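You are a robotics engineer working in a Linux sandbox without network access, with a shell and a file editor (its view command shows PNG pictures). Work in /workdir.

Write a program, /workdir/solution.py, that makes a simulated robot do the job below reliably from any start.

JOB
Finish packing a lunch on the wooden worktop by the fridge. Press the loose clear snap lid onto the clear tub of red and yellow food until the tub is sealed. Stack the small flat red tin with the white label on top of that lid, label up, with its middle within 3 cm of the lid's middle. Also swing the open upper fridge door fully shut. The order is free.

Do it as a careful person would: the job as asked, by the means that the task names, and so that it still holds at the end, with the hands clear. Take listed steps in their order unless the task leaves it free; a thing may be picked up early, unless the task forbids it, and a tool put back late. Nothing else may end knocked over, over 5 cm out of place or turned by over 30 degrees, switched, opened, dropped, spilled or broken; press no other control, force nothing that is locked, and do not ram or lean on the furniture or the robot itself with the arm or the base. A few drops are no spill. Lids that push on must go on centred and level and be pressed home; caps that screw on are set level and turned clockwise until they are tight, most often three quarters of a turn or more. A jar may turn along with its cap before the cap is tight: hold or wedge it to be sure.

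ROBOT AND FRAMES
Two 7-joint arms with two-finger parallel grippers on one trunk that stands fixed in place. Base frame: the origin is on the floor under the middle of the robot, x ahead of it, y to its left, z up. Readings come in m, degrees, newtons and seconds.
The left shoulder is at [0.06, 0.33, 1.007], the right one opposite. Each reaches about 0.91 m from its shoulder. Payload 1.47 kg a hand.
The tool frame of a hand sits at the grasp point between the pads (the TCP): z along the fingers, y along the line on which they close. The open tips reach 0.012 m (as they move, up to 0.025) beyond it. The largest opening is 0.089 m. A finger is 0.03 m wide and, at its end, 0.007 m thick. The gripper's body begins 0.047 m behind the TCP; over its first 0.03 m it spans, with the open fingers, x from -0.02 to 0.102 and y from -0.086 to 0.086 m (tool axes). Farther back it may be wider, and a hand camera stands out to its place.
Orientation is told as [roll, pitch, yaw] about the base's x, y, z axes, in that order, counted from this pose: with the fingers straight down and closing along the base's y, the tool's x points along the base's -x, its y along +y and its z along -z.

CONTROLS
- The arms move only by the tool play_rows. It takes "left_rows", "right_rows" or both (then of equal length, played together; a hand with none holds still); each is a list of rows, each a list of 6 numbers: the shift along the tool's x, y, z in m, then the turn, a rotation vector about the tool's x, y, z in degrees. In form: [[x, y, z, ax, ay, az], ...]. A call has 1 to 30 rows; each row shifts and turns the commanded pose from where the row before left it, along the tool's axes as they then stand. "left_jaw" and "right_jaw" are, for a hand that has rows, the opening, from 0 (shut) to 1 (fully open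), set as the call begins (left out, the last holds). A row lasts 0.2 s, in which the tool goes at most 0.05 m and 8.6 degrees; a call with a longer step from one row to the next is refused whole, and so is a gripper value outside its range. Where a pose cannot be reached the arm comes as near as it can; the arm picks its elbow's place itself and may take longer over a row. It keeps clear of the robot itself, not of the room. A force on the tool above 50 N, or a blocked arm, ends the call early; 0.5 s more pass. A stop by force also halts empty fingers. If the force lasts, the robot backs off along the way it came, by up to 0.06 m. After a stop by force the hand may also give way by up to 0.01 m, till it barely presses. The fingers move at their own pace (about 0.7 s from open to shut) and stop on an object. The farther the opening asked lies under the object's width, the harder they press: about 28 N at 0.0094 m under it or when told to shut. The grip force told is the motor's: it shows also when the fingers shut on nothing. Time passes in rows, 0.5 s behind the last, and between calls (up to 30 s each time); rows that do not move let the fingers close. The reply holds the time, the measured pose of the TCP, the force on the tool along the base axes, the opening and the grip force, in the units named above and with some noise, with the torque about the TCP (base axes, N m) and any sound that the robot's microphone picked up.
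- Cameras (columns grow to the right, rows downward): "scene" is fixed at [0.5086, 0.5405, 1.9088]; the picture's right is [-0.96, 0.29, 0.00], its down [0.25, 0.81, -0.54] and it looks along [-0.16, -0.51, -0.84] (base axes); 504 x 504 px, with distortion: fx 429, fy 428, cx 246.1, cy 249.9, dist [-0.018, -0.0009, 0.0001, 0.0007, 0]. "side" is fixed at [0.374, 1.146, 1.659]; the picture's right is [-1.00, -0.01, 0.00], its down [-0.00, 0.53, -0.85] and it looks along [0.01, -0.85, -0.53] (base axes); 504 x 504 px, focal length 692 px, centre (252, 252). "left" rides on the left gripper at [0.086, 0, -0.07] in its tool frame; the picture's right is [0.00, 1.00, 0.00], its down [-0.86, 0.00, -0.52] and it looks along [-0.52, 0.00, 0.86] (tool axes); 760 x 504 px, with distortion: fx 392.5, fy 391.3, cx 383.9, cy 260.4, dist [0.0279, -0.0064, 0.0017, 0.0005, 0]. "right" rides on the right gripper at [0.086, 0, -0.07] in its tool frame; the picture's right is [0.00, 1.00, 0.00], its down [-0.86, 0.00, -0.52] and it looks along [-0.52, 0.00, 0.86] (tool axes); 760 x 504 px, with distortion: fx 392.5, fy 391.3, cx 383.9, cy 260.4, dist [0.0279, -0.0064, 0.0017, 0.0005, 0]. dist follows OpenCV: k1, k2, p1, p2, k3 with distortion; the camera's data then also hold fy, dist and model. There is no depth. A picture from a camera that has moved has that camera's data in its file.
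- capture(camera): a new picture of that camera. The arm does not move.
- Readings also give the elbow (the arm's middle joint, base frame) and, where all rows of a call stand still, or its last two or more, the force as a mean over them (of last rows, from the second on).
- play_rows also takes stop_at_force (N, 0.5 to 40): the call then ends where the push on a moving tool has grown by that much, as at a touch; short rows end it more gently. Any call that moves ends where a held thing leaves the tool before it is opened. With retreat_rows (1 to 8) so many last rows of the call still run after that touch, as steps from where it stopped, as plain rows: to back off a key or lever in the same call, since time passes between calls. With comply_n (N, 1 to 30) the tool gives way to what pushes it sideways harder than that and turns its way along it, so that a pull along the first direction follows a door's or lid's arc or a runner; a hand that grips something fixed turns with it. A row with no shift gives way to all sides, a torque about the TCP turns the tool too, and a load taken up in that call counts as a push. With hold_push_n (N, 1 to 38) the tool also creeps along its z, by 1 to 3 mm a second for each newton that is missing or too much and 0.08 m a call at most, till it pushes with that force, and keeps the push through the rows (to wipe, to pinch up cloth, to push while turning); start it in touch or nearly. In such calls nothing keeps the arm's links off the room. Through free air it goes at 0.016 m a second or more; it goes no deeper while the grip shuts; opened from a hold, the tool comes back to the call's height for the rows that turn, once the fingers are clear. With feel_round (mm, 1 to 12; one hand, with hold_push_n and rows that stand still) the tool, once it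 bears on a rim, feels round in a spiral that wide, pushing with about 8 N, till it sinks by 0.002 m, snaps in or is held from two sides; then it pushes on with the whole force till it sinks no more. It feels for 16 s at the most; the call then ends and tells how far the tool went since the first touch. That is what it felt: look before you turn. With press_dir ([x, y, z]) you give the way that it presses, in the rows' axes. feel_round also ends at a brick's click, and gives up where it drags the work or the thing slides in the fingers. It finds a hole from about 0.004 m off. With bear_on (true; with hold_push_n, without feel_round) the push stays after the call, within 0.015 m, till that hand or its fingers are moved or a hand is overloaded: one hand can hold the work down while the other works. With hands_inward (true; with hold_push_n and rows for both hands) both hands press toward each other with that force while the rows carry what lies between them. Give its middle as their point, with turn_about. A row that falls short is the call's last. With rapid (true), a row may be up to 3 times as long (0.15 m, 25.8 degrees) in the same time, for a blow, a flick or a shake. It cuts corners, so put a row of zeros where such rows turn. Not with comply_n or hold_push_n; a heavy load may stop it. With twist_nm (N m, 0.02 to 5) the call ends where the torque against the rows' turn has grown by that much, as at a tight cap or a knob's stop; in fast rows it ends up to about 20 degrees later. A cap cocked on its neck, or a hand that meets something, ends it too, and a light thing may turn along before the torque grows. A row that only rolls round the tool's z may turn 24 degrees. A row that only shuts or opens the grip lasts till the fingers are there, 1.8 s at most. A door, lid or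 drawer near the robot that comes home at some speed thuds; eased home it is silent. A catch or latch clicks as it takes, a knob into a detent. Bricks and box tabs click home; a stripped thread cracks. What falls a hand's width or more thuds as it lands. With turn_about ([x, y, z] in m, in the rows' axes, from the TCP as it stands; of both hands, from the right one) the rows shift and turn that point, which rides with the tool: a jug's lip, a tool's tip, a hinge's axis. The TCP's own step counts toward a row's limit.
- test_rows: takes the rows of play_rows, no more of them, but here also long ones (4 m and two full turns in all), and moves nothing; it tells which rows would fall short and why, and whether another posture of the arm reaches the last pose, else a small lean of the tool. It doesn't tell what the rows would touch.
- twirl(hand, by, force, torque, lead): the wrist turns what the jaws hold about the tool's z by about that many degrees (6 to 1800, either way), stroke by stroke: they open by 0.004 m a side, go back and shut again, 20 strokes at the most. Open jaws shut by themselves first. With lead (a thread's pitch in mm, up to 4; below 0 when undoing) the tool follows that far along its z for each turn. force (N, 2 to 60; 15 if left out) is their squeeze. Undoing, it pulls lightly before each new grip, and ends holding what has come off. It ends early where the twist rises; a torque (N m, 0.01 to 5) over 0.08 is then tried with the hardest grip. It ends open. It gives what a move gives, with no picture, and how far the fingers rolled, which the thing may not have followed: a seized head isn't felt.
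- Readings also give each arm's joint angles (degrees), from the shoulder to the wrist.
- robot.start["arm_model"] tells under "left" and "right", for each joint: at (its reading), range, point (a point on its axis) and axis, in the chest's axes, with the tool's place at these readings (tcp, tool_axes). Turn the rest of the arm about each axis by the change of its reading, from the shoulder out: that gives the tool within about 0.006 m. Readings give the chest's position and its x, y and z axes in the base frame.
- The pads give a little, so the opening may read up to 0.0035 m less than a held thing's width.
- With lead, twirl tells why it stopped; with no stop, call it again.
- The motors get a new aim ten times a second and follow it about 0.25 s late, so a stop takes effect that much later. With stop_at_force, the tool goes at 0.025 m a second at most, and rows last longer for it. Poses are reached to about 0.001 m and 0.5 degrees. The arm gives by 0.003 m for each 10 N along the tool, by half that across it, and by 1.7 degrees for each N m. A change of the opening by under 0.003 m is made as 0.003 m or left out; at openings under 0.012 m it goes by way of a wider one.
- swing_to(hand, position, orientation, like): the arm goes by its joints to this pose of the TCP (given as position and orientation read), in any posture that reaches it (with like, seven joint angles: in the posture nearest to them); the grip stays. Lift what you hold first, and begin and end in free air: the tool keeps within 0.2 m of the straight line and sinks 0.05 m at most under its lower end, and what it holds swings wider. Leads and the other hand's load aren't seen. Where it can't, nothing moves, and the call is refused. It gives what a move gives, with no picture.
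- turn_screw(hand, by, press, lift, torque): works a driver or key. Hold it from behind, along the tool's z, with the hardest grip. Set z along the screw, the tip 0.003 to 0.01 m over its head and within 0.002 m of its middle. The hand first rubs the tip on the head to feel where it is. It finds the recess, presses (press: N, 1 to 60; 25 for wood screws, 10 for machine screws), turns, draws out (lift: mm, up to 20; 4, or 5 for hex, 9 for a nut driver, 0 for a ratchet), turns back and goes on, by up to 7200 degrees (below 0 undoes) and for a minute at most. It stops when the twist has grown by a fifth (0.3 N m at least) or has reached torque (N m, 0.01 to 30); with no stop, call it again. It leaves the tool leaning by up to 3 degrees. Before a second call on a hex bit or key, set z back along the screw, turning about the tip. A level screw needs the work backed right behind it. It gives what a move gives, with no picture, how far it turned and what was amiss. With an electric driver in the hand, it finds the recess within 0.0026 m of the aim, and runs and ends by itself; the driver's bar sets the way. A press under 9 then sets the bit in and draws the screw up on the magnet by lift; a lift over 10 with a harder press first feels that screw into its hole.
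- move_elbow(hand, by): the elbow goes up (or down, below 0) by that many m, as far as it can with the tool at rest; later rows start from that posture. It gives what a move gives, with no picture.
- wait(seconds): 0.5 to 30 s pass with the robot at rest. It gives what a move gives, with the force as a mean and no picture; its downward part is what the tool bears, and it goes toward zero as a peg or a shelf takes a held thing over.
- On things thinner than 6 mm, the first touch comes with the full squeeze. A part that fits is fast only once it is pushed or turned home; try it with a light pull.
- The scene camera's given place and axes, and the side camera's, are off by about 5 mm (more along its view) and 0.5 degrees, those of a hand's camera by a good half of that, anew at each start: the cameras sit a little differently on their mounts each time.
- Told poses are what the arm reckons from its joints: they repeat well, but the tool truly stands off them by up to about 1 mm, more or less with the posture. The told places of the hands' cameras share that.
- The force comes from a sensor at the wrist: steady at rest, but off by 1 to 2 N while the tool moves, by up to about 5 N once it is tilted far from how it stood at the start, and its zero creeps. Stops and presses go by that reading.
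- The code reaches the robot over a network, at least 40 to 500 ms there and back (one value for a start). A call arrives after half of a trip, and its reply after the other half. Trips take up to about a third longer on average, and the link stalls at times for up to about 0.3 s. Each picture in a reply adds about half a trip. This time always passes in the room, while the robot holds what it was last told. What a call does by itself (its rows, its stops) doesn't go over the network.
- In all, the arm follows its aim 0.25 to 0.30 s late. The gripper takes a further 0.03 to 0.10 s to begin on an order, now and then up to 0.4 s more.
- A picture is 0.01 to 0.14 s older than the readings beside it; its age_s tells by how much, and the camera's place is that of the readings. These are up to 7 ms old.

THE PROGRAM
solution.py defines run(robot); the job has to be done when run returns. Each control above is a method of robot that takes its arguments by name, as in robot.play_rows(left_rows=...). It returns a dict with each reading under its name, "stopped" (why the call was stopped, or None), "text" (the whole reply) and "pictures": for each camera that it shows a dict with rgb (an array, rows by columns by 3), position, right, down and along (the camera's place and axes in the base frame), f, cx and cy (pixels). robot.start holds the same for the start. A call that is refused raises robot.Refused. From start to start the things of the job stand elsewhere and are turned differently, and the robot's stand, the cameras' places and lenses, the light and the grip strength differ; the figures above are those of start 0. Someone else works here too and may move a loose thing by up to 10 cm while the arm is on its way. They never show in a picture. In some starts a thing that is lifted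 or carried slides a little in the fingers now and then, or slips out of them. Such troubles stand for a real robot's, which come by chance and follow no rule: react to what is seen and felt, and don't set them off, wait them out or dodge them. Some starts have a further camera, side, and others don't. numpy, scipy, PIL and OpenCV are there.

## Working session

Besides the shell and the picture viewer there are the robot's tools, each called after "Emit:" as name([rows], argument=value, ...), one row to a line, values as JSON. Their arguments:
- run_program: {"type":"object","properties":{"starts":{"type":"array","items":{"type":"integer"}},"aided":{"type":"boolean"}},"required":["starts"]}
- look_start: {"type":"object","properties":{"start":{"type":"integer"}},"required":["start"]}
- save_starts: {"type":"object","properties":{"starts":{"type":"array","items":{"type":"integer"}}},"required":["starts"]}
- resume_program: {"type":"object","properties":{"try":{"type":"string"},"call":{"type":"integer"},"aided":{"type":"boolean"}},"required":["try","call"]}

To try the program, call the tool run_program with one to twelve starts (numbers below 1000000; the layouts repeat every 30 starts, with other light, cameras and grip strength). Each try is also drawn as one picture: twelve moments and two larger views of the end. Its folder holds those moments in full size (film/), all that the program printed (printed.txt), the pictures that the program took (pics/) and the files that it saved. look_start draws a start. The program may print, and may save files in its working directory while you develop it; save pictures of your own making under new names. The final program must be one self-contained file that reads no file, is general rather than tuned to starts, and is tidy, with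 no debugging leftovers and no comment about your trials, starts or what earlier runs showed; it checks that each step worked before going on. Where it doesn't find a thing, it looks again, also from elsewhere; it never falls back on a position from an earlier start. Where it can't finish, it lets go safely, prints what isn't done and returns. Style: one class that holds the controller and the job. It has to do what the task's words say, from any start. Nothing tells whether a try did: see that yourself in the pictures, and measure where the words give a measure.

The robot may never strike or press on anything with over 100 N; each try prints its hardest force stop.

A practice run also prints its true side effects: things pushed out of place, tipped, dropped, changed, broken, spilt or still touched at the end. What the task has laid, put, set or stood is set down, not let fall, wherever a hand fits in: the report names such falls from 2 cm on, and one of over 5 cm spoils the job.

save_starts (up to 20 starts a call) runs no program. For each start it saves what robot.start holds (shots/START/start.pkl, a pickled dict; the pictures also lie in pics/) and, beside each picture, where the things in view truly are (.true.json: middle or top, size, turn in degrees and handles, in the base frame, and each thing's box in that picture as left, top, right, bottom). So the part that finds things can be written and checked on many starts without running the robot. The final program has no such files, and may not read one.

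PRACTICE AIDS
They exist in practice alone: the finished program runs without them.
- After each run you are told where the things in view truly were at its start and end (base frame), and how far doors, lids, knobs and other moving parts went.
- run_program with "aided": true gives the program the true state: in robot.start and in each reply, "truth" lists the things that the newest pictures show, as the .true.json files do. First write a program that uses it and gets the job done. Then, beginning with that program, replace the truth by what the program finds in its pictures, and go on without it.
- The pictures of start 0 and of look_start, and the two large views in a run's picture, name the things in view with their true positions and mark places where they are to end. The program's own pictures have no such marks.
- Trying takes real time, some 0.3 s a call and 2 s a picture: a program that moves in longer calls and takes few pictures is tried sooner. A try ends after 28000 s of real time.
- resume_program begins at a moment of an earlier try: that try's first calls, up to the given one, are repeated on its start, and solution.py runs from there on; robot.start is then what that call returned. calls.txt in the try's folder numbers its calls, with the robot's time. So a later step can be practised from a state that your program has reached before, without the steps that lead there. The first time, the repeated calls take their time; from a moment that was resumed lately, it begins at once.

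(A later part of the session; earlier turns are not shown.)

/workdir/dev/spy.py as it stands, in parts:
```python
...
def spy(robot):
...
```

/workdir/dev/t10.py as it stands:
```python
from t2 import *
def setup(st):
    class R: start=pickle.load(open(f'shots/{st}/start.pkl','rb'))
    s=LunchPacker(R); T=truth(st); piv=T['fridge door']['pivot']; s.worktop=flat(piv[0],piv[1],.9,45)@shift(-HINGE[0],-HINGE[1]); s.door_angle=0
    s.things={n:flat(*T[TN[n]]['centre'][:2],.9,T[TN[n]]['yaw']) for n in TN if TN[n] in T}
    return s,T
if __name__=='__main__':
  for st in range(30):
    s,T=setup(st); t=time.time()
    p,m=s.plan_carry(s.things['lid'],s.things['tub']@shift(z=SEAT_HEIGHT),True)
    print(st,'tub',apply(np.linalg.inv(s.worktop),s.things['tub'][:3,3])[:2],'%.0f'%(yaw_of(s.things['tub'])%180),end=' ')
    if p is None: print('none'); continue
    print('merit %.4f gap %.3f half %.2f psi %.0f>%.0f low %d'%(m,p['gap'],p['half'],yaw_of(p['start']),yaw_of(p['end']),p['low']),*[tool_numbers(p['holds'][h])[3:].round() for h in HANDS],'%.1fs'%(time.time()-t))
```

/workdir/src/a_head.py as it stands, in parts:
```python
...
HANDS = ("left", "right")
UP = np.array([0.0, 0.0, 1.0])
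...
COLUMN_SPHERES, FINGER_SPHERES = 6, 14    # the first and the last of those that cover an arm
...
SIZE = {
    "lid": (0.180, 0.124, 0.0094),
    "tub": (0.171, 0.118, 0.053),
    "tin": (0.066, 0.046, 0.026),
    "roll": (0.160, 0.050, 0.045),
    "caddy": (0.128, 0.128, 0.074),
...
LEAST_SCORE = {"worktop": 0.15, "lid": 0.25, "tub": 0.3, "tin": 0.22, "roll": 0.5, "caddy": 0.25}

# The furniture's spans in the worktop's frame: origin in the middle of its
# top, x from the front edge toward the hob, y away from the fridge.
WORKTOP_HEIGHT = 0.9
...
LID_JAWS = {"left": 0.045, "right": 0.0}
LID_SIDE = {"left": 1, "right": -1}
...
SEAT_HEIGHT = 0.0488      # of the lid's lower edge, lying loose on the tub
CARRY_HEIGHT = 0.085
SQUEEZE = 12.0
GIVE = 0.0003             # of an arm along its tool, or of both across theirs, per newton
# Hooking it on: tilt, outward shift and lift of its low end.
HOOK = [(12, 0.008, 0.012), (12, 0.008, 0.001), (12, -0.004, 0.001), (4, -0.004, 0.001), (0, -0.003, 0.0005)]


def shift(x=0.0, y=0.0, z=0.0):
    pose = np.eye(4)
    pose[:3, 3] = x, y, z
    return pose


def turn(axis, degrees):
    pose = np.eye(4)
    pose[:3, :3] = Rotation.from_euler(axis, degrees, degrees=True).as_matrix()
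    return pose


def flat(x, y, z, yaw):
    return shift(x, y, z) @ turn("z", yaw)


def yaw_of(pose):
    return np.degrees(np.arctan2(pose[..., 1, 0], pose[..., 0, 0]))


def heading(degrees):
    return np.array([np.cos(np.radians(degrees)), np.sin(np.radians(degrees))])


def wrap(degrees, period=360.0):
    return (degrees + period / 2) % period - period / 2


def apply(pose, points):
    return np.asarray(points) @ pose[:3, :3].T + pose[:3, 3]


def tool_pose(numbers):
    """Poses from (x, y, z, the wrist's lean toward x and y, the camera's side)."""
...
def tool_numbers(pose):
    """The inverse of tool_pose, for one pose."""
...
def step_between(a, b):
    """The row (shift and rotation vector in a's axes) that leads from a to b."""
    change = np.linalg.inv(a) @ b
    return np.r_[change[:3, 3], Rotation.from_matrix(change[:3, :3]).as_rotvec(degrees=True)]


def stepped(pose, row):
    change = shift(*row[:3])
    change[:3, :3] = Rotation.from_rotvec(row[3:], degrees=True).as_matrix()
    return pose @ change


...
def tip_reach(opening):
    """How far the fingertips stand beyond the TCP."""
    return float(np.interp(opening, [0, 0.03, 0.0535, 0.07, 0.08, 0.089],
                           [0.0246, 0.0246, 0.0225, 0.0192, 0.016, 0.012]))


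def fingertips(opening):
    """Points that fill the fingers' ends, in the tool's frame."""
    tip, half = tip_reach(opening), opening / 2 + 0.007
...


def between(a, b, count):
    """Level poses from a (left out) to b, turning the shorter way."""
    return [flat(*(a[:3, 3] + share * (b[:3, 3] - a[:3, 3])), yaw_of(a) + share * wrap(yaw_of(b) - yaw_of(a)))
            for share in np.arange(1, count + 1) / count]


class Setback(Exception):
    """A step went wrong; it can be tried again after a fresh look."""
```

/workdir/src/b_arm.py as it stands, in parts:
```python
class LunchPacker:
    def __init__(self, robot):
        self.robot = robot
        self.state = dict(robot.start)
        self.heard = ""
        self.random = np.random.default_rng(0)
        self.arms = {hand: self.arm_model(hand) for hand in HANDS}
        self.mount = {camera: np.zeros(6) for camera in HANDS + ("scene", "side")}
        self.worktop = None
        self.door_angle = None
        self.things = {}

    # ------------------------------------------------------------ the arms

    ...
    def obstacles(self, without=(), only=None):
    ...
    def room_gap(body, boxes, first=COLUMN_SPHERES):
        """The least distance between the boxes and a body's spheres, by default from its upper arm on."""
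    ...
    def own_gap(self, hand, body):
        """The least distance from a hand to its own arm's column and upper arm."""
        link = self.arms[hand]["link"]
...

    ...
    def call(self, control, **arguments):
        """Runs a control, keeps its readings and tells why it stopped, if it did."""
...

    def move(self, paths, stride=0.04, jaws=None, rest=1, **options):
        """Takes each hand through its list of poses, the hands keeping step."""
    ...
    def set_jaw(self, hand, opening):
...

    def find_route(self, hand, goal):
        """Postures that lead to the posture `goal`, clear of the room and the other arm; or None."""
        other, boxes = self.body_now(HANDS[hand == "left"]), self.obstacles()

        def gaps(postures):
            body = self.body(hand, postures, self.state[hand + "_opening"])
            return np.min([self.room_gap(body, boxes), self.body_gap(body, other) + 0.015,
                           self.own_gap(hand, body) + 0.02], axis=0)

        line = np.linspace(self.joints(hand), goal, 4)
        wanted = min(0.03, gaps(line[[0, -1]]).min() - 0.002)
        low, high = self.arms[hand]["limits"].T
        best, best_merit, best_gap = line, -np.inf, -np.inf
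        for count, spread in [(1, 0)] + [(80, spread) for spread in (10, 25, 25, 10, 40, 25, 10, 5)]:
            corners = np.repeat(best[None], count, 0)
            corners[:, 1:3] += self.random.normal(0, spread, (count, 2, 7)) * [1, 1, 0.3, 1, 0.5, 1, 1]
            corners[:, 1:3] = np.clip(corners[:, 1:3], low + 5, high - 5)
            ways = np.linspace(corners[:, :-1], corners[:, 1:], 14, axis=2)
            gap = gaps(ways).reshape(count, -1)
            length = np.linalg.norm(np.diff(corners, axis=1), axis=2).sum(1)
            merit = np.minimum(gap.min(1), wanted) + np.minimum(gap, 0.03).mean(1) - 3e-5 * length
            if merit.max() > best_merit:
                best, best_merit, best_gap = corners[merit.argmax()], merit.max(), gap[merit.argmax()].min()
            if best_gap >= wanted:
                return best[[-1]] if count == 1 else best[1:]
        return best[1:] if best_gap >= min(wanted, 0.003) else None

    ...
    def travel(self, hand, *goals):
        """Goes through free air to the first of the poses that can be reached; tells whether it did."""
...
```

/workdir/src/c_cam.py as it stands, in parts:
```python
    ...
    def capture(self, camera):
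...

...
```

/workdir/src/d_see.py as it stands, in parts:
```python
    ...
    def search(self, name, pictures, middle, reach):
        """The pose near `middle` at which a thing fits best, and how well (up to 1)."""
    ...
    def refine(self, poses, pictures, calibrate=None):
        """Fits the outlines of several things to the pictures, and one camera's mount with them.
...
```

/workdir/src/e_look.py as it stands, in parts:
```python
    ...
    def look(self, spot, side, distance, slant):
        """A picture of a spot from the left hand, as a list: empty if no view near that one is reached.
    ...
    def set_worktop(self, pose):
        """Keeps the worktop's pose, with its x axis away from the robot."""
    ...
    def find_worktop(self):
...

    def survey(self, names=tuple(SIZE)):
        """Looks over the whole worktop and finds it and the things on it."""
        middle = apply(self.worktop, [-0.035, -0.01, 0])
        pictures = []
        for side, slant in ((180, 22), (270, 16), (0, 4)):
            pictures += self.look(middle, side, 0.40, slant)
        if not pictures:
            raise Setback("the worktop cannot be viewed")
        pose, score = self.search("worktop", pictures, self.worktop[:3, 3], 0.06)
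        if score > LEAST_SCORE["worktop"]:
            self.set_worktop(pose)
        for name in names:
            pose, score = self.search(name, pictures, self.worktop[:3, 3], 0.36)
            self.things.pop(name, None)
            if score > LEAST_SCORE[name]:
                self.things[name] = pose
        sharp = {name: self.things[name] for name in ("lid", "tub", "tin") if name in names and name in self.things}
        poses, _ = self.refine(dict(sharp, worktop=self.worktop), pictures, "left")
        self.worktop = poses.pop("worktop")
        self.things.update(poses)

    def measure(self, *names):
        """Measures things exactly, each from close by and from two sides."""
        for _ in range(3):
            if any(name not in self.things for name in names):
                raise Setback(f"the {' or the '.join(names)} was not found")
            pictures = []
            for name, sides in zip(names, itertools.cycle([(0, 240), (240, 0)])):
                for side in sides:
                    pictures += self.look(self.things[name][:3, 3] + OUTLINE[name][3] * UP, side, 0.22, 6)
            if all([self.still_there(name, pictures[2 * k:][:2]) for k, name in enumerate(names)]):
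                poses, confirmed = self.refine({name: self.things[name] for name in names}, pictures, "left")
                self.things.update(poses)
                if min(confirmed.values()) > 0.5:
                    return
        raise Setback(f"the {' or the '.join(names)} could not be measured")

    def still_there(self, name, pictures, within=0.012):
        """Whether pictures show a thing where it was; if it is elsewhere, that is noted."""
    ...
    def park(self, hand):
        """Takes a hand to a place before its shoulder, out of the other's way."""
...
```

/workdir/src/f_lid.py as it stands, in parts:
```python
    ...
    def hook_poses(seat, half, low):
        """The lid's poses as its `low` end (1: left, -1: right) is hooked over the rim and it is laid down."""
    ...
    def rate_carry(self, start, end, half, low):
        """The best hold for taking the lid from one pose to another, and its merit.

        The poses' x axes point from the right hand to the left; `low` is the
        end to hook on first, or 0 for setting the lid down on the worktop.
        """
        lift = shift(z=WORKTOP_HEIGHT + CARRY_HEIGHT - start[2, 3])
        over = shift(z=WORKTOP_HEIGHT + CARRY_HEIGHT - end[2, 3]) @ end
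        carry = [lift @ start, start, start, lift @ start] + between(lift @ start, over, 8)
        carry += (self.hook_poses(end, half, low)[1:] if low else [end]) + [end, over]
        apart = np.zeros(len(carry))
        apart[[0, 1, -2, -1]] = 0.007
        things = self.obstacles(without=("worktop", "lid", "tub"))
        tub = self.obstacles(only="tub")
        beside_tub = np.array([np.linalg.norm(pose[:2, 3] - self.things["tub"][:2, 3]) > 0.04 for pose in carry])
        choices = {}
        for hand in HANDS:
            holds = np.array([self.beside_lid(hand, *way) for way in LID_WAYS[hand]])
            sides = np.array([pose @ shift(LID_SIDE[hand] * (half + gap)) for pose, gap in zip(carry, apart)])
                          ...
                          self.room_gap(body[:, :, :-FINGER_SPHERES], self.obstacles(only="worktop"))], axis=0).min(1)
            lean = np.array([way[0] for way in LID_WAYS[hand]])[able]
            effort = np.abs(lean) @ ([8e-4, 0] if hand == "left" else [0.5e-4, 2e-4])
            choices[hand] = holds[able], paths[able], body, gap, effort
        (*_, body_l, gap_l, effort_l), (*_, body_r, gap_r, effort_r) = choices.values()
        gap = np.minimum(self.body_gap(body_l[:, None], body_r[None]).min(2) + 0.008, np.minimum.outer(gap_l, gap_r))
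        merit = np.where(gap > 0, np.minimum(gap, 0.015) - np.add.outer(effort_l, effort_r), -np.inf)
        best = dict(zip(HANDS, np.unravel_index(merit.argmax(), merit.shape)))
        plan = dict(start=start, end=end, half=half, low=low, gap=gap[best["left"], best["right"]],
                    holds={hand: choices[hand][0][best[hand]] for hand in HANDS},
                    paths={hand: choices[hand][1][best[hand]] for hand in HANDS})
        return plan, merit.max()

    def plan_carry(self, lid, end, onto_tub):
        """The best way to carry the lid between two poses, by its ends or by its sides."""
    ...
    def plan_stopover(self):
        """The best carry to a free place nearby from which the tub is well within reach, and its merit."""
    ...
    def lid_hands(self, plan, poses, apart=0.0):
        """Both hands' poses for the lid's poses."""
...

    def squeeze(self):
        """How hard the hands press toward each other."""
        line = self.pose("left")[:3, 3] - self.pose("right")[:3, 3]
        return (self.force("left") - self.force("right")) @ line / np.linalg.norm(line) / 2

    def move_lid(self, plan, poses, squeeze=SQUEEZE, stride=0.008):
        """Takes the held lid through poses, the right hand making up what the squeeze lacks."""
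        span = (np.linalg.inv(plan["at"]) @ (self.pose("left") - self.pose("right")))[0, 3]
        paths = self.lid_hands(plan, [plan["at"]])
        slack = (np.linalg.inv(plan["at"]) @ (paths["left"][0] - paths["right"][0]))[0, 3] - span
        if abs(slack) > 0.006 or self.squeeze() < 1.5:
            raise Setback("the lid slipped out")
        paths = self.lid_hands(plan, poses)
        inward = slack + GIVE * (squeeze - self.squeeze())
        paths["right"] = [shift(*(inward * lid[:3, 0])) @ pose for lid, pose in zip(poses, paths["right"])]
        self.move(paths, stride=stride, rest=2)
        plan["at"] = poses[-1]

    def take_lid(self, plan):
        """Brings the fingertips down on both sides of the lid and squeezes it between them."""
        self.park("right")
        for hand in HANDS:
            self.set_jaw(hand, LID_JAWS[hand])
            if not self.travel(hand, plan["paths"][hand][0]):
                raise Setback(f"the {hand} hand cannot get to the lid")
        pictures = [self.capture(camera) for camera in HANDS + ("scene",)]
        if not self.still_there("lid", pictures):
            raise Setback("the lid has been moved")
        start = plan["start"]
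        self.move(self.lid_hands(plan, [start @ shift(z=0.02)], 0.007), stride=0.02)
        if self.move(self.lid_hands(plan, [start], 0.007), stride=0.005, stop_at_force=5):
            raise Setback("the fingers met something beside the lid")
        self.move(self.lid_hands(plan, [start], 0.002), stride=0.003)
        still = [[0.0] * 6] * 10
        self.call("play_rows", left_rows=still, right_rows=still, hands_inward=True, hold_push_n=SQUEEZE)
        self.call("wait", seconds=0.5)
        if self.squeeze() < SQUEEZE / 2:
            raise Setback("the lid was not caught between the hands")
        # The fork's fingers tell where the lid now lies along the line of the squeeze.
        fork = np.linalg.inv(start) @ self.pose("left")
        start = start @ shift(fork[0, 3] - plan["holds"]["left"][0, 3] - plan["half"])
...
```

View /tmp/m.png

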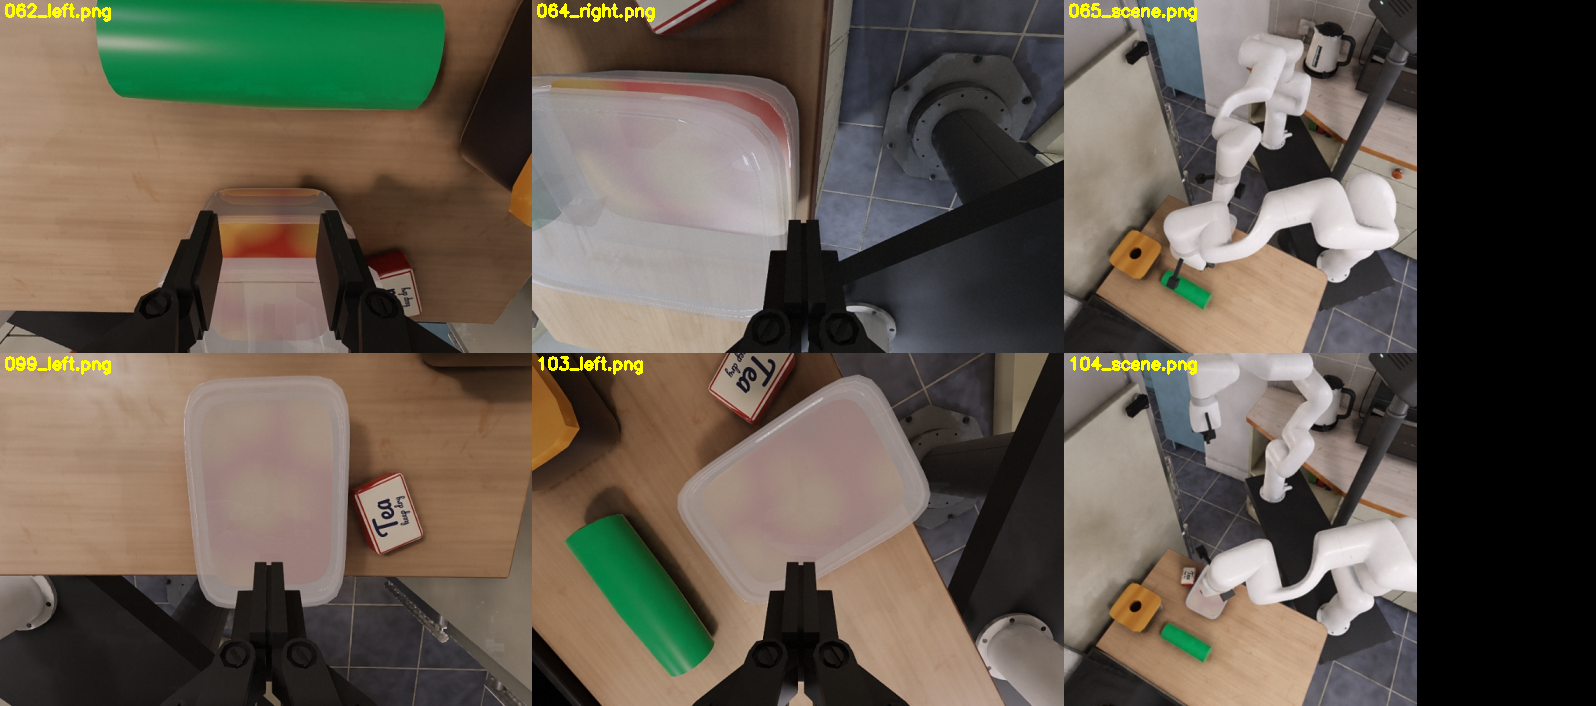

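```bash
cd /workdir; cp -r src src_ctx3; python - <<'EOF'
import re
p='src/f_lid.py'; s=open(p).read()
a=s.index('    def squeeze(self):')
s=s[:a]+'''    def squeeze(self):
        """How hard the hands press toward each other."""
        line = self.pose("left")[:3, 3] - self.pose("right")[:3, 3]
        return (self.force("left") - self.force("right")) @ line / np.linalg.norm(line) / 2

    def move_lid(self, plan, goal, squeeze=SQUEEZE, stride=0.008):
        """Takes the held lid a short way, the right hand making up what the squeeze lacks."""
        poses = [stepped(plan["at"], step_between(plan["at"], goal) * k / 4) for k in range(5)]
        paths = self.lid_hands(plan, poses)
        errors = {hand: self.pose(hand) - paths[hand].pop(0) for hand in HANDS}
        slack = (errors["right"] - errors["left"])[:3, 3] @ plan["at"][:3, 0]
        if abs(slack) > 0.006 or self.squeeze() - plan["idle"] < 1.5:
            raise Setback("the lid slipped out")
        inward = slack + GIVE * (squeeze + plan["idle"] - self.squeeze())
        paths["right"] = [shift(*(inward * lid[:3, 0])) @ pose for lid, pose in zip(poses[1:], paths["right"])]
        if self.move(paths, stride=stride, rest=2):
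            raise Setback("the lid met something on its way")
        plan["at"] = goal

    def take_lid(self, plan):
        """Brings the fingertips down on both sides of the lid and squeezes it between them."""
        start = plan["start"]
        self.move(self.lid_hands(plan, [start @ shift(z=0.02)], 0.007), stride=0.02)
        if self.move(self.lid_hands(plan, [start], 0.007), stride=0.005, stop_at_force=5):
            raise Setback("the fingers met something beside the lid")
        plan["idle"] = self.squeeze()
        self.move(self.lid_hands(plan, [start], 0.002), stride=0.003)
        still = [[0.0] * 6] * 10
        self.call("play_rows", left_rows=still, right_rows=still, hands_inward=True, hold_push_n=SQUEEZE)
        self.call("wait", seconds=0.5)
        # The fork's fingers tell where the lid now lies along the line of the squeeze.
        pushed = (np.linalg.inv(start) @ self.pose("left"))[0, 3] - plan["holds"]["left"][0, 3] - plan["half"]
        span = (np.linalg.inv(start) @ (self.pose("left") - self.pose("right")))[0, 3]
        span -= (plan["holds"]["left"] - plan["holds"]["right"])[0, 3]
        if self.squeeze() - plan["idle"] < SQUEEZE / 2 or abs(span - 2 * plan["half"]) > 0.007:
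            raise Setback("the lid was not caught between the hands")
        plan["start"] = plan["at"] = start @ shift(pushed)
        plan["holds"] = {hand: np.linalg.inv(plan["at"] @ shift(LID_SIDE[hand] * plan["half"])) @ self.pose(hand)
                         for hand in HANDS}

    def bring_lid_over(self, plan, place):
        """Raises the held lid and carries it level until it hangs over a place."""
        lifted, over = raised(plan["at"]), raised(place)
        count = max(np.linalg.norm(over[:2, 3] - lifted[:2, 3]) / 0.04, abs(wrap(yaw_of(over) - yaw_of(lifted))) / 9)
        for pose in between(plan["at"], lifted, 2) + between(lifted, over, int(count) + 1):
            self.move_lid(plan, pose, stride=0.012)

    def release_lid(self, plan):
        """Takes any weight off the lid, parts the hands and raises them."""
        for _ in range(4):
            if max(self.force(hand)[2] for hand in HANDS) < 3:
                break
            self.move({hand: [shift(z=0.0015) @ self.pose(hand)] for hand in HANDS}, rest=2)
        line = np.r_[heading(yaw_of(plan["at"])), 0]
        apart = 0.006 + GIVE * max(self.squeeze(), 0)
        self.move({hand: [shift(*(LID_SIDE[hand] * apart * line)) @ self.pose(hand)] for hand in HANDS}, stride=0.003)
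        self.move({hand: [shift(z=0.05) @ self.pose(hand)] for hand in HANDS}, stride=0.015)

    def carry_lid(self, plan):
        """Carries out a plan; if the tub has gone from under the lid, the lid is put back."""
        self.park("right")
        for hand in HANDS:
            self.set_jaw(hand, LID_JAWS[hand])
            if not self.travel(hand, plan["paths"][hand][0]):
                raise Setback(f"the {hand} hand cannot get to the lid")
        if not self.still_there("lid", [self.capture(camera) for camera in HANDS + ("scene",)]):
            raise Setback("the lid has been moved")
        try:
            self.take_lid(plan)
            end, low = plan["end"], plan["low"]
            self.bring_lid_over(plan, end)
            if low and not self.tub_below(plan["at"]):
                end, low = plan["start"], 0
                self.bring_lid_over(plan, end)
            for pose in self.hook_poses(end, plan["half"], low) if low else [end @ shift(z=0.012), end]:
                self.move_lid(plan, pose, 0.7 * SQUEEZE, stride=0.005)
            self.note(lid=end)
        finally:
            self.release_lid(plan)
        self.park("right")

    def tub_below(self, lid):
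        for camera in HANDS + ("scene",):
            self.capture(camera)
        return True

    def press_lid(self):
        """Presses on the lid's middle, ever harder; tells whether it snapped on."""
        self.set_jaw("left", 0)
        self.measure("lid")
        lid = self.things["lid"]
        above = apply(lid, [0, 0, SIZE["lid"][2] + tip_reach(0) + 0.05])
        if not self.travel("left", *[tool_pose([*above, 0, 0, yaw_of(lid) + side]) for side in (0, 180, 90, 270)]):
            raise Setback("the lid's middle is out of reach")
        if not self.still_there("lid", [self.capture("left")]):
            raise Setback("the tub has been moved")
        above = self.pose("left")
        idle = self.force("left")
        self.heard = ""
        if self.lower("left", 0.035, 0.025):
            for _ in range(16):
                force = self.force("left") - idle
                if "snap" in self.heard or force[2] > PRESS - 1:
                    break
                step = GIVE * np.r_[force[:2], -1.5 * min(PRESS - force[2], 9)]
                self.move({"left": [shift(*step) @ self.pose("left")]}, rest=2)
            self.move({"left": [shift(z=0.02) @ self.pose("left")]}, stride=0.005)
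        self.move({"left": [above]}, stride=0.01)
        return "snap" in self.heard

    def seal_tub(self):
        for _ in range(3):
            if self.covered():
                break
            self.measure("lid", "tub")
            plan, merit = self.plan_carry(self.things["lid"], self.things["tub"] @ shift(z=SEAT_HEIGHT), True)
            if merit < 0:
                plan, merit = max((plan, merit), self.plan_stopover(), key=lambda pair: pair[1])
            if merit == -np.inf:
                raise Setback("no way was found to carry the lid to the tub")
            self.carry_lid(plan)
        if not self.covered():
            raise Setback("the lid did not get onto the tub")
        if not self.press_lid():
            self.measure("lid")
            plan, merit = self.plan_stopover()
            if merit > -np.inf:
                self.carry_lid(plan)
            raise Setback("the lid did not snap on")
'''
s=s.replace('''        lift = shift(z=WORKTOP_HEIGHT + CARRY_HEIGHT - start[2, 3])
        over = shift(z=WORKTOP_HEIGHT + CARRY_HEIGHT - end[2, 3]) @ end
        carry = [lift @ start, start, start, lift @ start] + between(lift @ start, over, 8)
        carry += (self.hook_poses(end, half, low)[1:] if low else [end]) + [end, over]
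''','''        carry = [raised(start), start, start, raised(start)] + between(raised(start), raised(end), 8)
        carry += (self.hook_poses(end, half, low)[1:] if low else [end]) + [end, raised(end)]
''')
s=s.replace("plan = dict(start=start, end=end,","plan = dict(start=start, at=start, end=end,")
open(p,'w').write(s)

open('src/g_tin.py','w').write('''
    # ------------------------------------------------------------- the tin

    @staticmethod
    def astride_tin(quarter, lean):
        """A hand's pose with its fingers low on two sides of the tin, counted from the tin's foot."""
        width = SIZE["tin"][1 - quarter % 2]
        pose = turn("z", 90 * quarter) @ tool_pose([0, 0, 0, lean, 0, 0])
        pads = apply(pose, [0, 0, tip_reach(width) - 0.01])
        return shift(-pads[0], -pads[1], 0.004 - apply(pose, fingertips(width))[:, 2].min()) @ pose

    def plan_tin(self):
        """The best hand and hold for taking the tin onto the lid."""
        tin = self.things["tin"]
        middle = apply(self.things["lid"], [0, 0, SIZE["lid"][2]])
        boxes = self.obstacles(without=("worktop", "tin"))
        leans, spins = (0, 12, -12, 24, -24, 36, -36), (0, 30, -30, 60, -60)
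        carries = [[raised(tin), tin @ shift(z=0.02), tin, raised(tin)] + between(raised(tin), raised(end), 5) + [end]
                   for end in (flat(*middle, yaw_of(tin) + spin) for spin in spins)]
        best, best_merit = None, -np.inf
        for hand, quarter in itertools.product(HANDS, range(4)):
            width = SIZE["tin"][1 - quarter % 2]
            holds = np.array([self.astride_tin(quarter, lean) for lean in leans])
            paths = np.concatenate(np.array(carries)[None] @ holds[:, None, None])
            postures, able = self.postures(hand, paths)
            body = self.body(hand, postures, width + TIN_PLAY)
            gap = np.min([self.room_gap(body[:, :-1], boxes).min(1),
                          self.own_gap(hand, body).min(1) + 0.01,
                          self.room_gap(body[:, :, :-FINGER_SPHERES], self.obstacles()).min(1)], axis=0)
            effort = np.add.outer(1.5e-4 * np.abs(leans), 1e-5 * np.abs(spins)).ravel()
            effort += 0.002 * (quarter % 2) + 0.003 * (hand == "right")
            merit = np.where(able & (gap > -0.004), np.minimum(gap, 0.012) - effort, -np.inf)
            if merit.max() > best_merit:
                lean, spin = divmod(merit.argmax(), len(spins))
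                best = dict(hand=hand, width=width, hold=holds[lean], yaw=yaw_of(tin) + spins[spin], gap=gap[merit.argmax()])
                best_merit = merit.max()
        if best is None:
            raise Setback("no way was found to take the tin")
        return best

    def holds_tin(self, plan):
        return abs(self.state[plan["hand"] + "_opening"] - plan["width"]) < 0.005

    def take_tin(self, plan):
        hand, tin = plan["hand"], self.things["tin"]
        self.park(HANDS[hand == "left"])
        self.set_jaw(hand, plan["width"] + TIN_PLAY)
        if not self.travel(hand, raised(tin) @ plan["hold"]):
            raise Setback(f"the {hand} hand cannot get to the tin")
        if not self.still_there("tin", [self.capture(hand)], within=0.006):
            raise Setback("the tin has been moved")
        self.move({hand: [tin @ shift(z=0.035) @ plan["hold"]]}, stride=0.015)
        if self.move({hand: [tin @ plan["hold"]]}, stride=0.005, stop_at_force=5):
            raise Setback("the fingers met something beside the tin")
        self.move({hand: [self.pose(hand)]}, jaws={hand: plan["width"] - 0.012}, rest=5)
        if not self.holds_tin(plan):
            raise Setback("the tin was not caught")

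    def bring_tin_over(self, plan, place):
        """Raises the held tin and carries it level until it hangs over a place."""
        hand = plan["hand"]
        lifted = raised(self.pose(hand) @ np.linalg.inv(plan["hold"]))
        for poses in ([lifted], between(lifted, raised(place), 5)):
            stopped = self.move({hand: [pose @ plan["hold"] for pose in poses]}, stride=0.015)
            if stopped or not self.holds_tin(plan):
                raise Setback("the tin slipped out")

    def release_tin(self, plan):
        """Sets the tin down, if it is still held, opens the hand and raises it."""
        hand = plan["hand"]
        if self.holds_tin(plan):
            self.lower(hand, 0, (self.pose(hand) @ np.linalg.inv(plan["hold"]))[2, 3] - WORKTOP_HEIGHT + 0.003)
        tin = self.pose(hand) @ np.linalg.inv(plan["hold"])
        self.set_jaw(hand, plan["width"] + TIN_PLAY)
        self.move({hand: [shift(z=0.06) @ self.pose(hand)]}, stride=0.012)
        return tin

    def tin_stacked(self):
        lid, tin = self.things["lid"], self.things["tin"]
        return tin[2, 3] > lid[2, 3] and np.linalg.norm(tin[:2, 3] - lid[:2, 3]) < 0.015

    def stack_tin(self):
        self.measure("tin")
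        if not self.covered():
            raise Setback("the sealed tub was not found")
        if not self.tin_stacked():
            plan = self.plan_tin()
            try:
                self.take_tin(plan)
                for _ in range(3):
                    place = flat(*apply(self.things["lid"], [0, 0, SIZE["lid"][2]]), plan["yaw"])
                    self.bring_tin_over(plan, place)
                    if self.still_there("lid", [self.capture(plan["hand"]), self.capture("scene")]):
                        break
            finally:
                self.release_tin(plan)
            self.note(tin=place)
            self.park("right")
        self.measure("tin", "lid")
        if not self.tin_stacked():
            raise Setback("the tin is not in the lid's middle")

    # ------------------------------------------------------------- the job

    def attempt(self, task, step, tries):
        """Runs a step until it works, looking everything over again after each setback."""
        for left in reversed(range(tries)):
            try:
                if self.worktop is None:
                    self.find_worktop()
                if not self.surveyed:
                    self.survey()
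                step()
                return True
            except (Setback, self.robot.Refused) as trouble:
                self.surveyed = False
                print(f"{'Setback' if left else 'NOT DONE'} ({task}): {trouble}")
        return False

    def run(self):
        self.attempt("shut the fridge door", self.shut_door, 3)
        if self.attempt("seal the tub", self.seal_tub, 5):
            self.attempt("stack the tin", self.stack_tin, 5)
        else:
            print("NOT DONE (stack the tin): the tub is not sealed")
        if self.worktop is not None:
            for hand in HANDS:
                self.park(hand)


def run(robot):
    LunchPacker(robot).run()
''')

p='src/a_head.py'; s=open(p).read()
s=s.replace('''SQUEEZE = 12.0
''','''SQUEEZE, PRESS = 11.0, 47.0
''')
s=s.replace('''(0, -0.003, 0.0005)]
''','''(0, -0.003, 0.0005)]
TIN_PLAY = 0.012          # how much wider than the tin the jaws open
''')
s=s.replace('''def between(a, b, count):''','''def raised(pose):
    """A thing's pose when it is lifted straight up for carrying."""
    return shift(z=WORKTOP_HEIGHT + CARRY_HEIGHT - pose[2, 3]) @ pose


def between(a, b, count):''')
open(p,'w').write(s)

p='src/b_arm.py'; s=open(p).read()
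s=s.replace('''        self.things = {}
''','''        self.things = {}
        self.surveyed = False
''')
s=s.replace('''    def find_route(self''','''    def lower(self, hand, free, further):
        """Lowers a hand through free air and then on until it touches; tells whether it did."""
        if free:
            self.move({hand: [shift(z=-free) @ self.pose(hand)]}, stride=0.015)
        return bool(self.move({hand: [shift(z=-further) @ self.pose(hand)]}, stride=0.004, stop_at_force=3))

    def find_route(self''')
open(p,'w').write(s)

p='src/e_look.py'; s=open(p).read()
a=s.index('    def survey(self'); b=s.index('    def measure(self')
s=s[:a]+'''    def covered(self):
        """Whether the lid lies on the tub."""
        return "lid" in self.things and self.things["lid"][2, 3] > WORKTOP_HEIGHT + SEAT_HEIGHT / 2

    def note(self, **poses):
        """Keeps where things are; a covered tub goes with its lid."""
        self.things.update(poses)
        if self.covered():
            self.things["tub"] = shift(z=WORKTOP_HEIGHT - self.things["lid"][2, 3]) @ self.things["lid"]

    def survey(self):
        """Looks over the whole worktop and finds it and the things on it."""
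        self.set_jaw("left", 0)
        levels = {"lid": (0, SEAT_HEIGHT), "tin": (0, SEAT_HEIGHT + SIZE["lid"][2])}
        for views in SURVEY_VIEWS:
            pictures = []
            for x, y, side, slant in views:
                pictures += self.look(apply(self.worktop, [x, y, 0]), side, 0.40, slant)
            if not pictures:
                continue
            pose, score = self.search("worktop", pictures, self.worktop[:3, 3], 0.06)
            if score > LEAST_SCORE["worktop"]:
                self.set_worktop(pose)
            found = {name: max((self.search(name, pictures, self.worktop[:3, 3] + level * UP, 0.36)
                                for level in levels.get(name, [0])), key=lambda pair: pair[1]) for name in SIZE}
            self.things = {name: pose for name, (pose, score) in found.items() if score > LEAST_SCORE[name]}
            sharp = [name for name in ("lid", "tub", "tin") if name in self.things and not (name == "tub" and self.covered())]
            poses, _ = self.refine(dict({name: self.things[name] for name in sharp}, worktop=self.worktop), pictures, "left")
            self.worktop = poses.pop("worktop")
            self.note(**poses)
            self.surveyed = len(self.things) == len(SIZE)
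            if self.surveyed:
                return

'''+s[b:]
s=s.replace("                self.things.update(poses)\n","                self.note(**poses)\n")
s=s.replace("        self.things[name] = pose\n        return False","        self.note(**{name: pose})\n        return False")
open(p,'w').write(s)

p='src/a_head.py'; s=open(p).read()
s=s.replace('''
# The furniture's spans''','''# Sets of views over the worktop: the spot looked at, the camera's side and its slant.
SURVEY_VIEWS = [
    [(-0.035, -0.01, 180, 22), (-0.035, -0.01, 270, 16), (-0.035, -0.01, 0, 4)],
    [(-0.05, 0.15, 180, 12), (-0.05, 0.12, 0, 0), (-0.05, -0.15, 150, 20), (-0.05, -0.12, 60, 10)],
]

# The furniture's spans''')
open(p,'w').write(s)
EOF
cat > dev/t15.py <<'EOF'
from t10 import *
for st in range(30):
    s,T=setup(st); t=time.time()
    p,m=s.plan_carry(s.things['lid'],s.things['tub']@shift(z=SEAT_HEIGHT),True)
    out='%d lid merit %.4f'%(st,m)
    if m>-1: out+=' gap %.3f half %.2f psi %.0f>%.0f low %d %s %s'%(p['gap'],p['half'],yaw_of(p['start']),yaw_of(p['end']),p['low'],*[tool_numbers(p['holds'][h])[3:].round() for h in HANDS])
    if m<0: p,m=s.plan_stopover(); out+=' STOP %.4f'%m
    s.note(lid=s.things['tub']@shift(z=SEAT_HEIGHT))
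    try: q=s.plan_tin(); out+=' | tin %s w%.3f gap %.4f %s'%(q['hand'],q['width'],q['gap'],tool_numbers(q['hold'])[3:].round())
    except Setback as e: out+=' | '+str(e)
    print(out,'%.1fs'%(time.time()-t),flush=True)
EOF
head -12 dev/t2.py; cd dev; python t15.py
```

```text
import sys,time; sys.path.insert(0,'dev')
from data import *
from cam import truth
G={}; exec(src(),G); globals().update({k:v for k,v in G.items() if k[0]!='_'})
np.set_printoptions(precision=3,suppress=True,linewidth=200)
TN={'lid':'lid','tub':'food tub','tin':'tea tin','roll':'bin bag roll','caddy':'caddy lid'}
def err(p,t,per=180): return '%5.1f %5.1f %5.1f'%(*(1000*(p[:2,3]-t['centre'][:2])),wrap(yaw_of(p)-t['yaw'],per))
if __name__=='__main__':
  for st in range(0,40,int(sys.argv[1])):
    class R: start=pickle.load(open(f'shots/{st}/start.pkl','rb'))
    s=LunchPacker(R); T=truth(st); piv=T['fridge door']['pivot']; W=flat(piv[0],piv[1],.9,45)@shift(-HINGE[0],-HINGE[1])
    pics=[s.prepare(c,p) for c,p in R.start['pictures'].items() if c in sys.argv[2]]; t=time.time()
0 lid merit 0.0144 gap 0.016 half 0.09 psi 45>48 low 1 [-0. -0.  0.] [-11.  -0. -90.] | tin left w0.066 gap 0.0167 [ -0. -12. -90.] 0.9s
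1 lid merit 0.0136 gap 0.032 half 0.09 psi 45>105 low 1 [-0. -0.  0.] [-3. -0. 90.] | tin left w0.046 gap 0.0313 [-12.  -0.  -0.] 0.7s
2 lid merit 0.0091 gap 0.015 half 0.06 psi 135>77 low 1 [-0. -0.  0.] [-3. 22. 90.] | tin left w0.046 gap 0.0304 [-0. -0.  0.] 0.8s
3 lid merit 0.0016 gap 0.004 half 0.09 psi 45>44 low -1 [ -0.  -0. 180.] [ -3. -10. -90.] | tin left w0.046 gap 0.0108 [ 24.  -0. 180.] 0.8s
4 lid merit -inf STOP 0.0102 | tin left w0.066 gap 0.0118 [ -0.  -0. -90.] 4.9s
5 lid merit -inf STOP 0.0103 | tin left w0.066 gap 0.0143 [ -0.  -0. -90.] 2.1s
6 lid merit 0.0142 gap 0.016 half 0.09 psi 45>31 low 1 [-0. -0.  0.] [-11.  -0. -90.] | tin left w0.046 gap 0.0304 [-0. -0.  0.] 0.8s
7 lid merit 0.0128 gap 0.016 half 0.09 psi 45>127 low 1 [-0. -0.  0.] [-11.  -0. -90.] | tin left w0.046 gap 0.0291 [-0. -0.  0.] 0.7s
8 lid merit 0.0132 gap 0.033 half 0.09 psi 45>107 low -1 [-0. -0.  0.] [-11.  -0.  90.] | tin left w0.046 gap 0.0313 [-12.  -0.  -0.] 0.7s
9 lid merit 0.0131 gap 0.017 half 0.09 psi 45>112 low 1 [-0. -0.  0.] [-11.  -0. -90.] | tin left w0.046 gap 0.0174 [ -0.  -0. 180.] 0.7s
10 lid merit -0.0037 gap 0.001 half 0.06 psi 135>29 low -1 [-0. -0.  0.] [-19.  10. -90.] STOP 0.0080 | tin left w0.046 gap 0.0304 [-0. -0.  0.] 1.5s
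11 lid merit 0.0145 gap 0.028 half 0.09 psi 45>30 low 1 [-0. -0.  0.] [-3. -0. 90.] | tin left w0.046 gap 0.0313 [-12.  -0.  -0.] 0.9s
12 lid merit 0.0142 gap 0.018 half 0.09 psi 45>76 low -1 [-0. -0.  0.] [-3. -0. 90.] | tin left w0.046 gap 0.0318 [24. -0.  0.] 1.0s
13 lid merit 0.0107 gap 0.033 half 0.06 psi 135>48 low 1 [-0. -0.  0.] [-11.  10.  90.] | tin left w0.066 gap 0.0204 [  0.  12. -90.] 0.9s
14 lid merit 0.0111 gap 0.016 half 0.09 psi 45>132 low 1 [-0. -0.  0.] [ -3.  10. -90.] | tin left w0.046 gap 0.0180 [-0. -0.  0.] 0.8s
15 lid merit 0.0053 gap 0.010 half 0.09 psi 45>42 low -1 [ -0.  -0. 180.] [ -3. -22. -90.] | tin left w0.046 gap 0.0304 [-0. -0.  0.] 1.0s
16 lid merit 0.0096 gap 0.010 half 0.09 psi 45>35 low -1 [-0. -0.  0.] [-3. -0. 90.] | tin left w0.066 gap 0.0149 [ 0. 12. 90.] 1.0s
17 lid merit 0.0141 gap 0.017 half 0.09 psi 45>30 low -1 [-0. -0.  0.] [-11.  -0. -90.] | tin left w0.046 gap 0.0304 [-0. -0.  0.] 1.0s
18 lid merit 0.0123 gap 0.019 half 0.06 psi 135>106 low 1 [-0. -0.  0.] [-3. 10. 90.] | tin left w0.046 gap 0.0304 [-0. -0.  0.] 1.1s
19 lid merit 0.0143 gap 0.017 half 0.09 psi 45>52 low 1 [-0. -0.  0.] [-11.  -0. -90.] | tin left w0.066 gap 0.0195 [-0. -0. 90.] 1.0s
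20 lid merit 0.0127 gap 0.019 half 0.06 psi 135>127 low 1 [-0. -0.  0.] [ -3.  10. -90.] | tin left w0.046 gap 0.0254 [24. -0.  0.] 1.1s
21 lid merit 0.0144 gap 0.016 half 0.09 psi 45>45 low 1 [-0. -0.  0.] [-11.  -0. -90.] | tin left w0.046 gap 0.0313 [-12.  -0.  -0.] 1.0s
22 lid merit 0.0041 gap 0.009 half 0.06 psi 135>39 low -1 [-0. -0.  0.] [-19.  10. -90.] | tin left w0.046 gap 0.0304 [-0. -0.  0.] 0.8s
23 lid merit 0.0094 gap 0.025 half 0.09 psi 45>-9 low 1 [-0. -0.  0.] [ -3. -22.  90.] | tin left w0.046 gap 0.0304 [-0. -0.  0.] 1.1s
24 lid merit 0.0137 gap 0.017 half 0.09 psi 45>80 low 1 [-0. -0.  0.] [-11.  -0. -90.] | tin left w0.046 gap 0.0199 [-0. -0.  0.] 0.9s
25 lid merit 0.0144 gap 0.016 half 0.09 psi 45>45 low 1 [-0. -0.  0.] [-11.  -0. -90.] | tin left w0.046 gap 0.0304 [-0. -0.  0.] 1.0s
26 lid merit 0.0144 gap 0.016 half 0.09 psi 45>44 low 1 [-0. -0.  0.] [-11.  -0. -90.] | tin left w0.046 gap 0.0304 [-0. -0.  0.] 1.0s
27 lid merit 0.0142 gap 0.031 half 0.09 psi 45>76 low 1 [-0. -0.  0.] [-3. -0. 90.] | tin left w0.046 gap 0.0249 [-0. -0.  0.] 1.2s
28 lid merit 0.0139 gap 0.016 half 0.09 psi 45>73 low 1 [-0. -0.  0.] [-11.  -0. -90.] | tin left w0.046 gap 0.0304 [-0. -0.  0.] 1.2s
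29 lid merit 0.0066 gap 0.023 half 0.09 psi 45>-15 low 1 [-0. -0.  0.] [ -3. -35.  90.] | tin left w0.046 gap 0.0304 [-0. -0.  0.] 1.0s
```

```bash
cd /workdir; cat > dev/w5.py <<'EOF'
def run(robot):
    r,s=spy(robot); t0=time.time()
    old=s.plan_tin
    def pt():
        q=old(); r.note('   # tin plan',q['hand'],q['width'],'gap %.4f'%q['gap'],tool_numbers(q['hold'])[3:].round()); return q
    s.plan_tin=pt
    try: s.run()
    finally:
        r.note('END real %.0f s'%(time.time()-t0))
        pickle.dump(dict(start=dict(robot.start),log=r.log,truth=r.T),open('data.pkl','wb'))
EOF
cat > build.sh <<'EOF'
#!/bin/sh
cd /workdir; (cat src/*.py | sed '/^def run(robot):/,$d'; cat dev/spy.py dev/${1:-w5}.py) > solution.py; python -m py_compile solution.py
EOF
chmod +x build.sh; ./build.sh
```

```text
(no output)
```

Emit:
run_program(starts=[120,133], aided=true)

```text
start 120: the program ran to its end; ended at 258 s after 128 calls; force stops 0; side effects: none; picture: runs/023_start120/film.png
truly, at the start (base frame, m): fridge door middle [0.669, -0.622, 1.262], turned to 35.0 degrees (shut 0.0, open 112.0); food tub middle [0.486, 0.165, 0.927], turned -132.0 degrees; tea tin middle [0.55, 0.073, 0.913], turned 70.0 degrees; lid middle [0.332, 0.332, 0.905], turned 45.0 degrees
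truly, at the end (base frame, m): fridge door middle [0.755, -0.471, 1.262], turned to 0.0 degrees (shut 0.0, open 112.0); food tub middle [0.482, 0.161, 0.927], turned -133.0 degrees; tea tin middle [0.55, 0.073, 0.913], turned 70.0 degrees; lid middle [0.482, 0.161, 0.953], turned 47.0 degrees; bin bag roll middle [0.605, 0.293, 0.922], turned 135.0 degrees
truly, parts that move: fridge door turns from 0 (shut) to 112 (open) degrees: 35 at the start, -0 to 35 on the way, 0 at the end; minute timer knob turns from 0 (shut) to 300 (open) degrees: 0 at the start, 0 to 0 on the way, 0 at the end
Setback (seal the tub): the lid is not to be seen where it was
Setback (seal the tub): the lid is not to be seen where it was
Setback (seal the tub): the lid is not to be seen where it was
Setback (seal the tub): the lid is not to be seen where it was
NOT DONE (seal the tub): the lid is not to be seen where it was
NOT DONE (stack the tin): the tub is not sealed

start 133: the program ran to its end; ended at 310 s after 150 calls; force stops 0; side effects: none; picture: runs/023_start133/film.png
truly, at the start (base frame, m): fridge door middle [0.669, -0.622, 1.262], turned to 35.0 degrees (shut 0.0, open 112.0); food tub middle [0.53, 0.133, 0.927], turned 138.0 degrees; tea tin middle [0.694, 0.085, 0.913], turned 37.0 degrees; lid middle [0.332, 0.332, 0.905], turned 45.0 degrees
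truly, at the end (base frame, m): fridge door middle [0.755, -0.471, 1.262], turned to 0.0 degrees (shut 0.0, open 112.0); food tub middle [0.559, 0.216, 0.927], turned 138.0 degrees; tea tin middle [0.694, 0.085, 0.913], turned 37.0 degrees; lid middle [0.524, 0.13, 0.936], turned -34.0 degrees; bin bag roll middle [0.67, 0.358, 0.922], turned 135.0 degrees
truly, parts that move: fridge door turns from 0 (shut) to 112 (open) degrees: 35 at the start, -0 to 35 on the way, 0 at the end; minute timer knob turns from 0 (shut) to 300 (open) degrees: 0 at the start, 0 to 0 on the way, 0 at the end; warming drawer knob turns from 0 (shut) to 80 (open) degrees: 0 at the start, 0 to 0 on the way, 0 at the end
Setback (seal the tub): the lid is not to be seen where it was
Setback (seal the tub): no way was found to carry the lid to the tub
Setback (seal the tub): no way was found to carry the lid to the tub
Setback (seal the tub): no way was found to carry the lid to the tub
NOT DONE (seal the tub): no way was found to carry the lid to the tub
NOT DONE (stack the tin): the tub is not sealed
```

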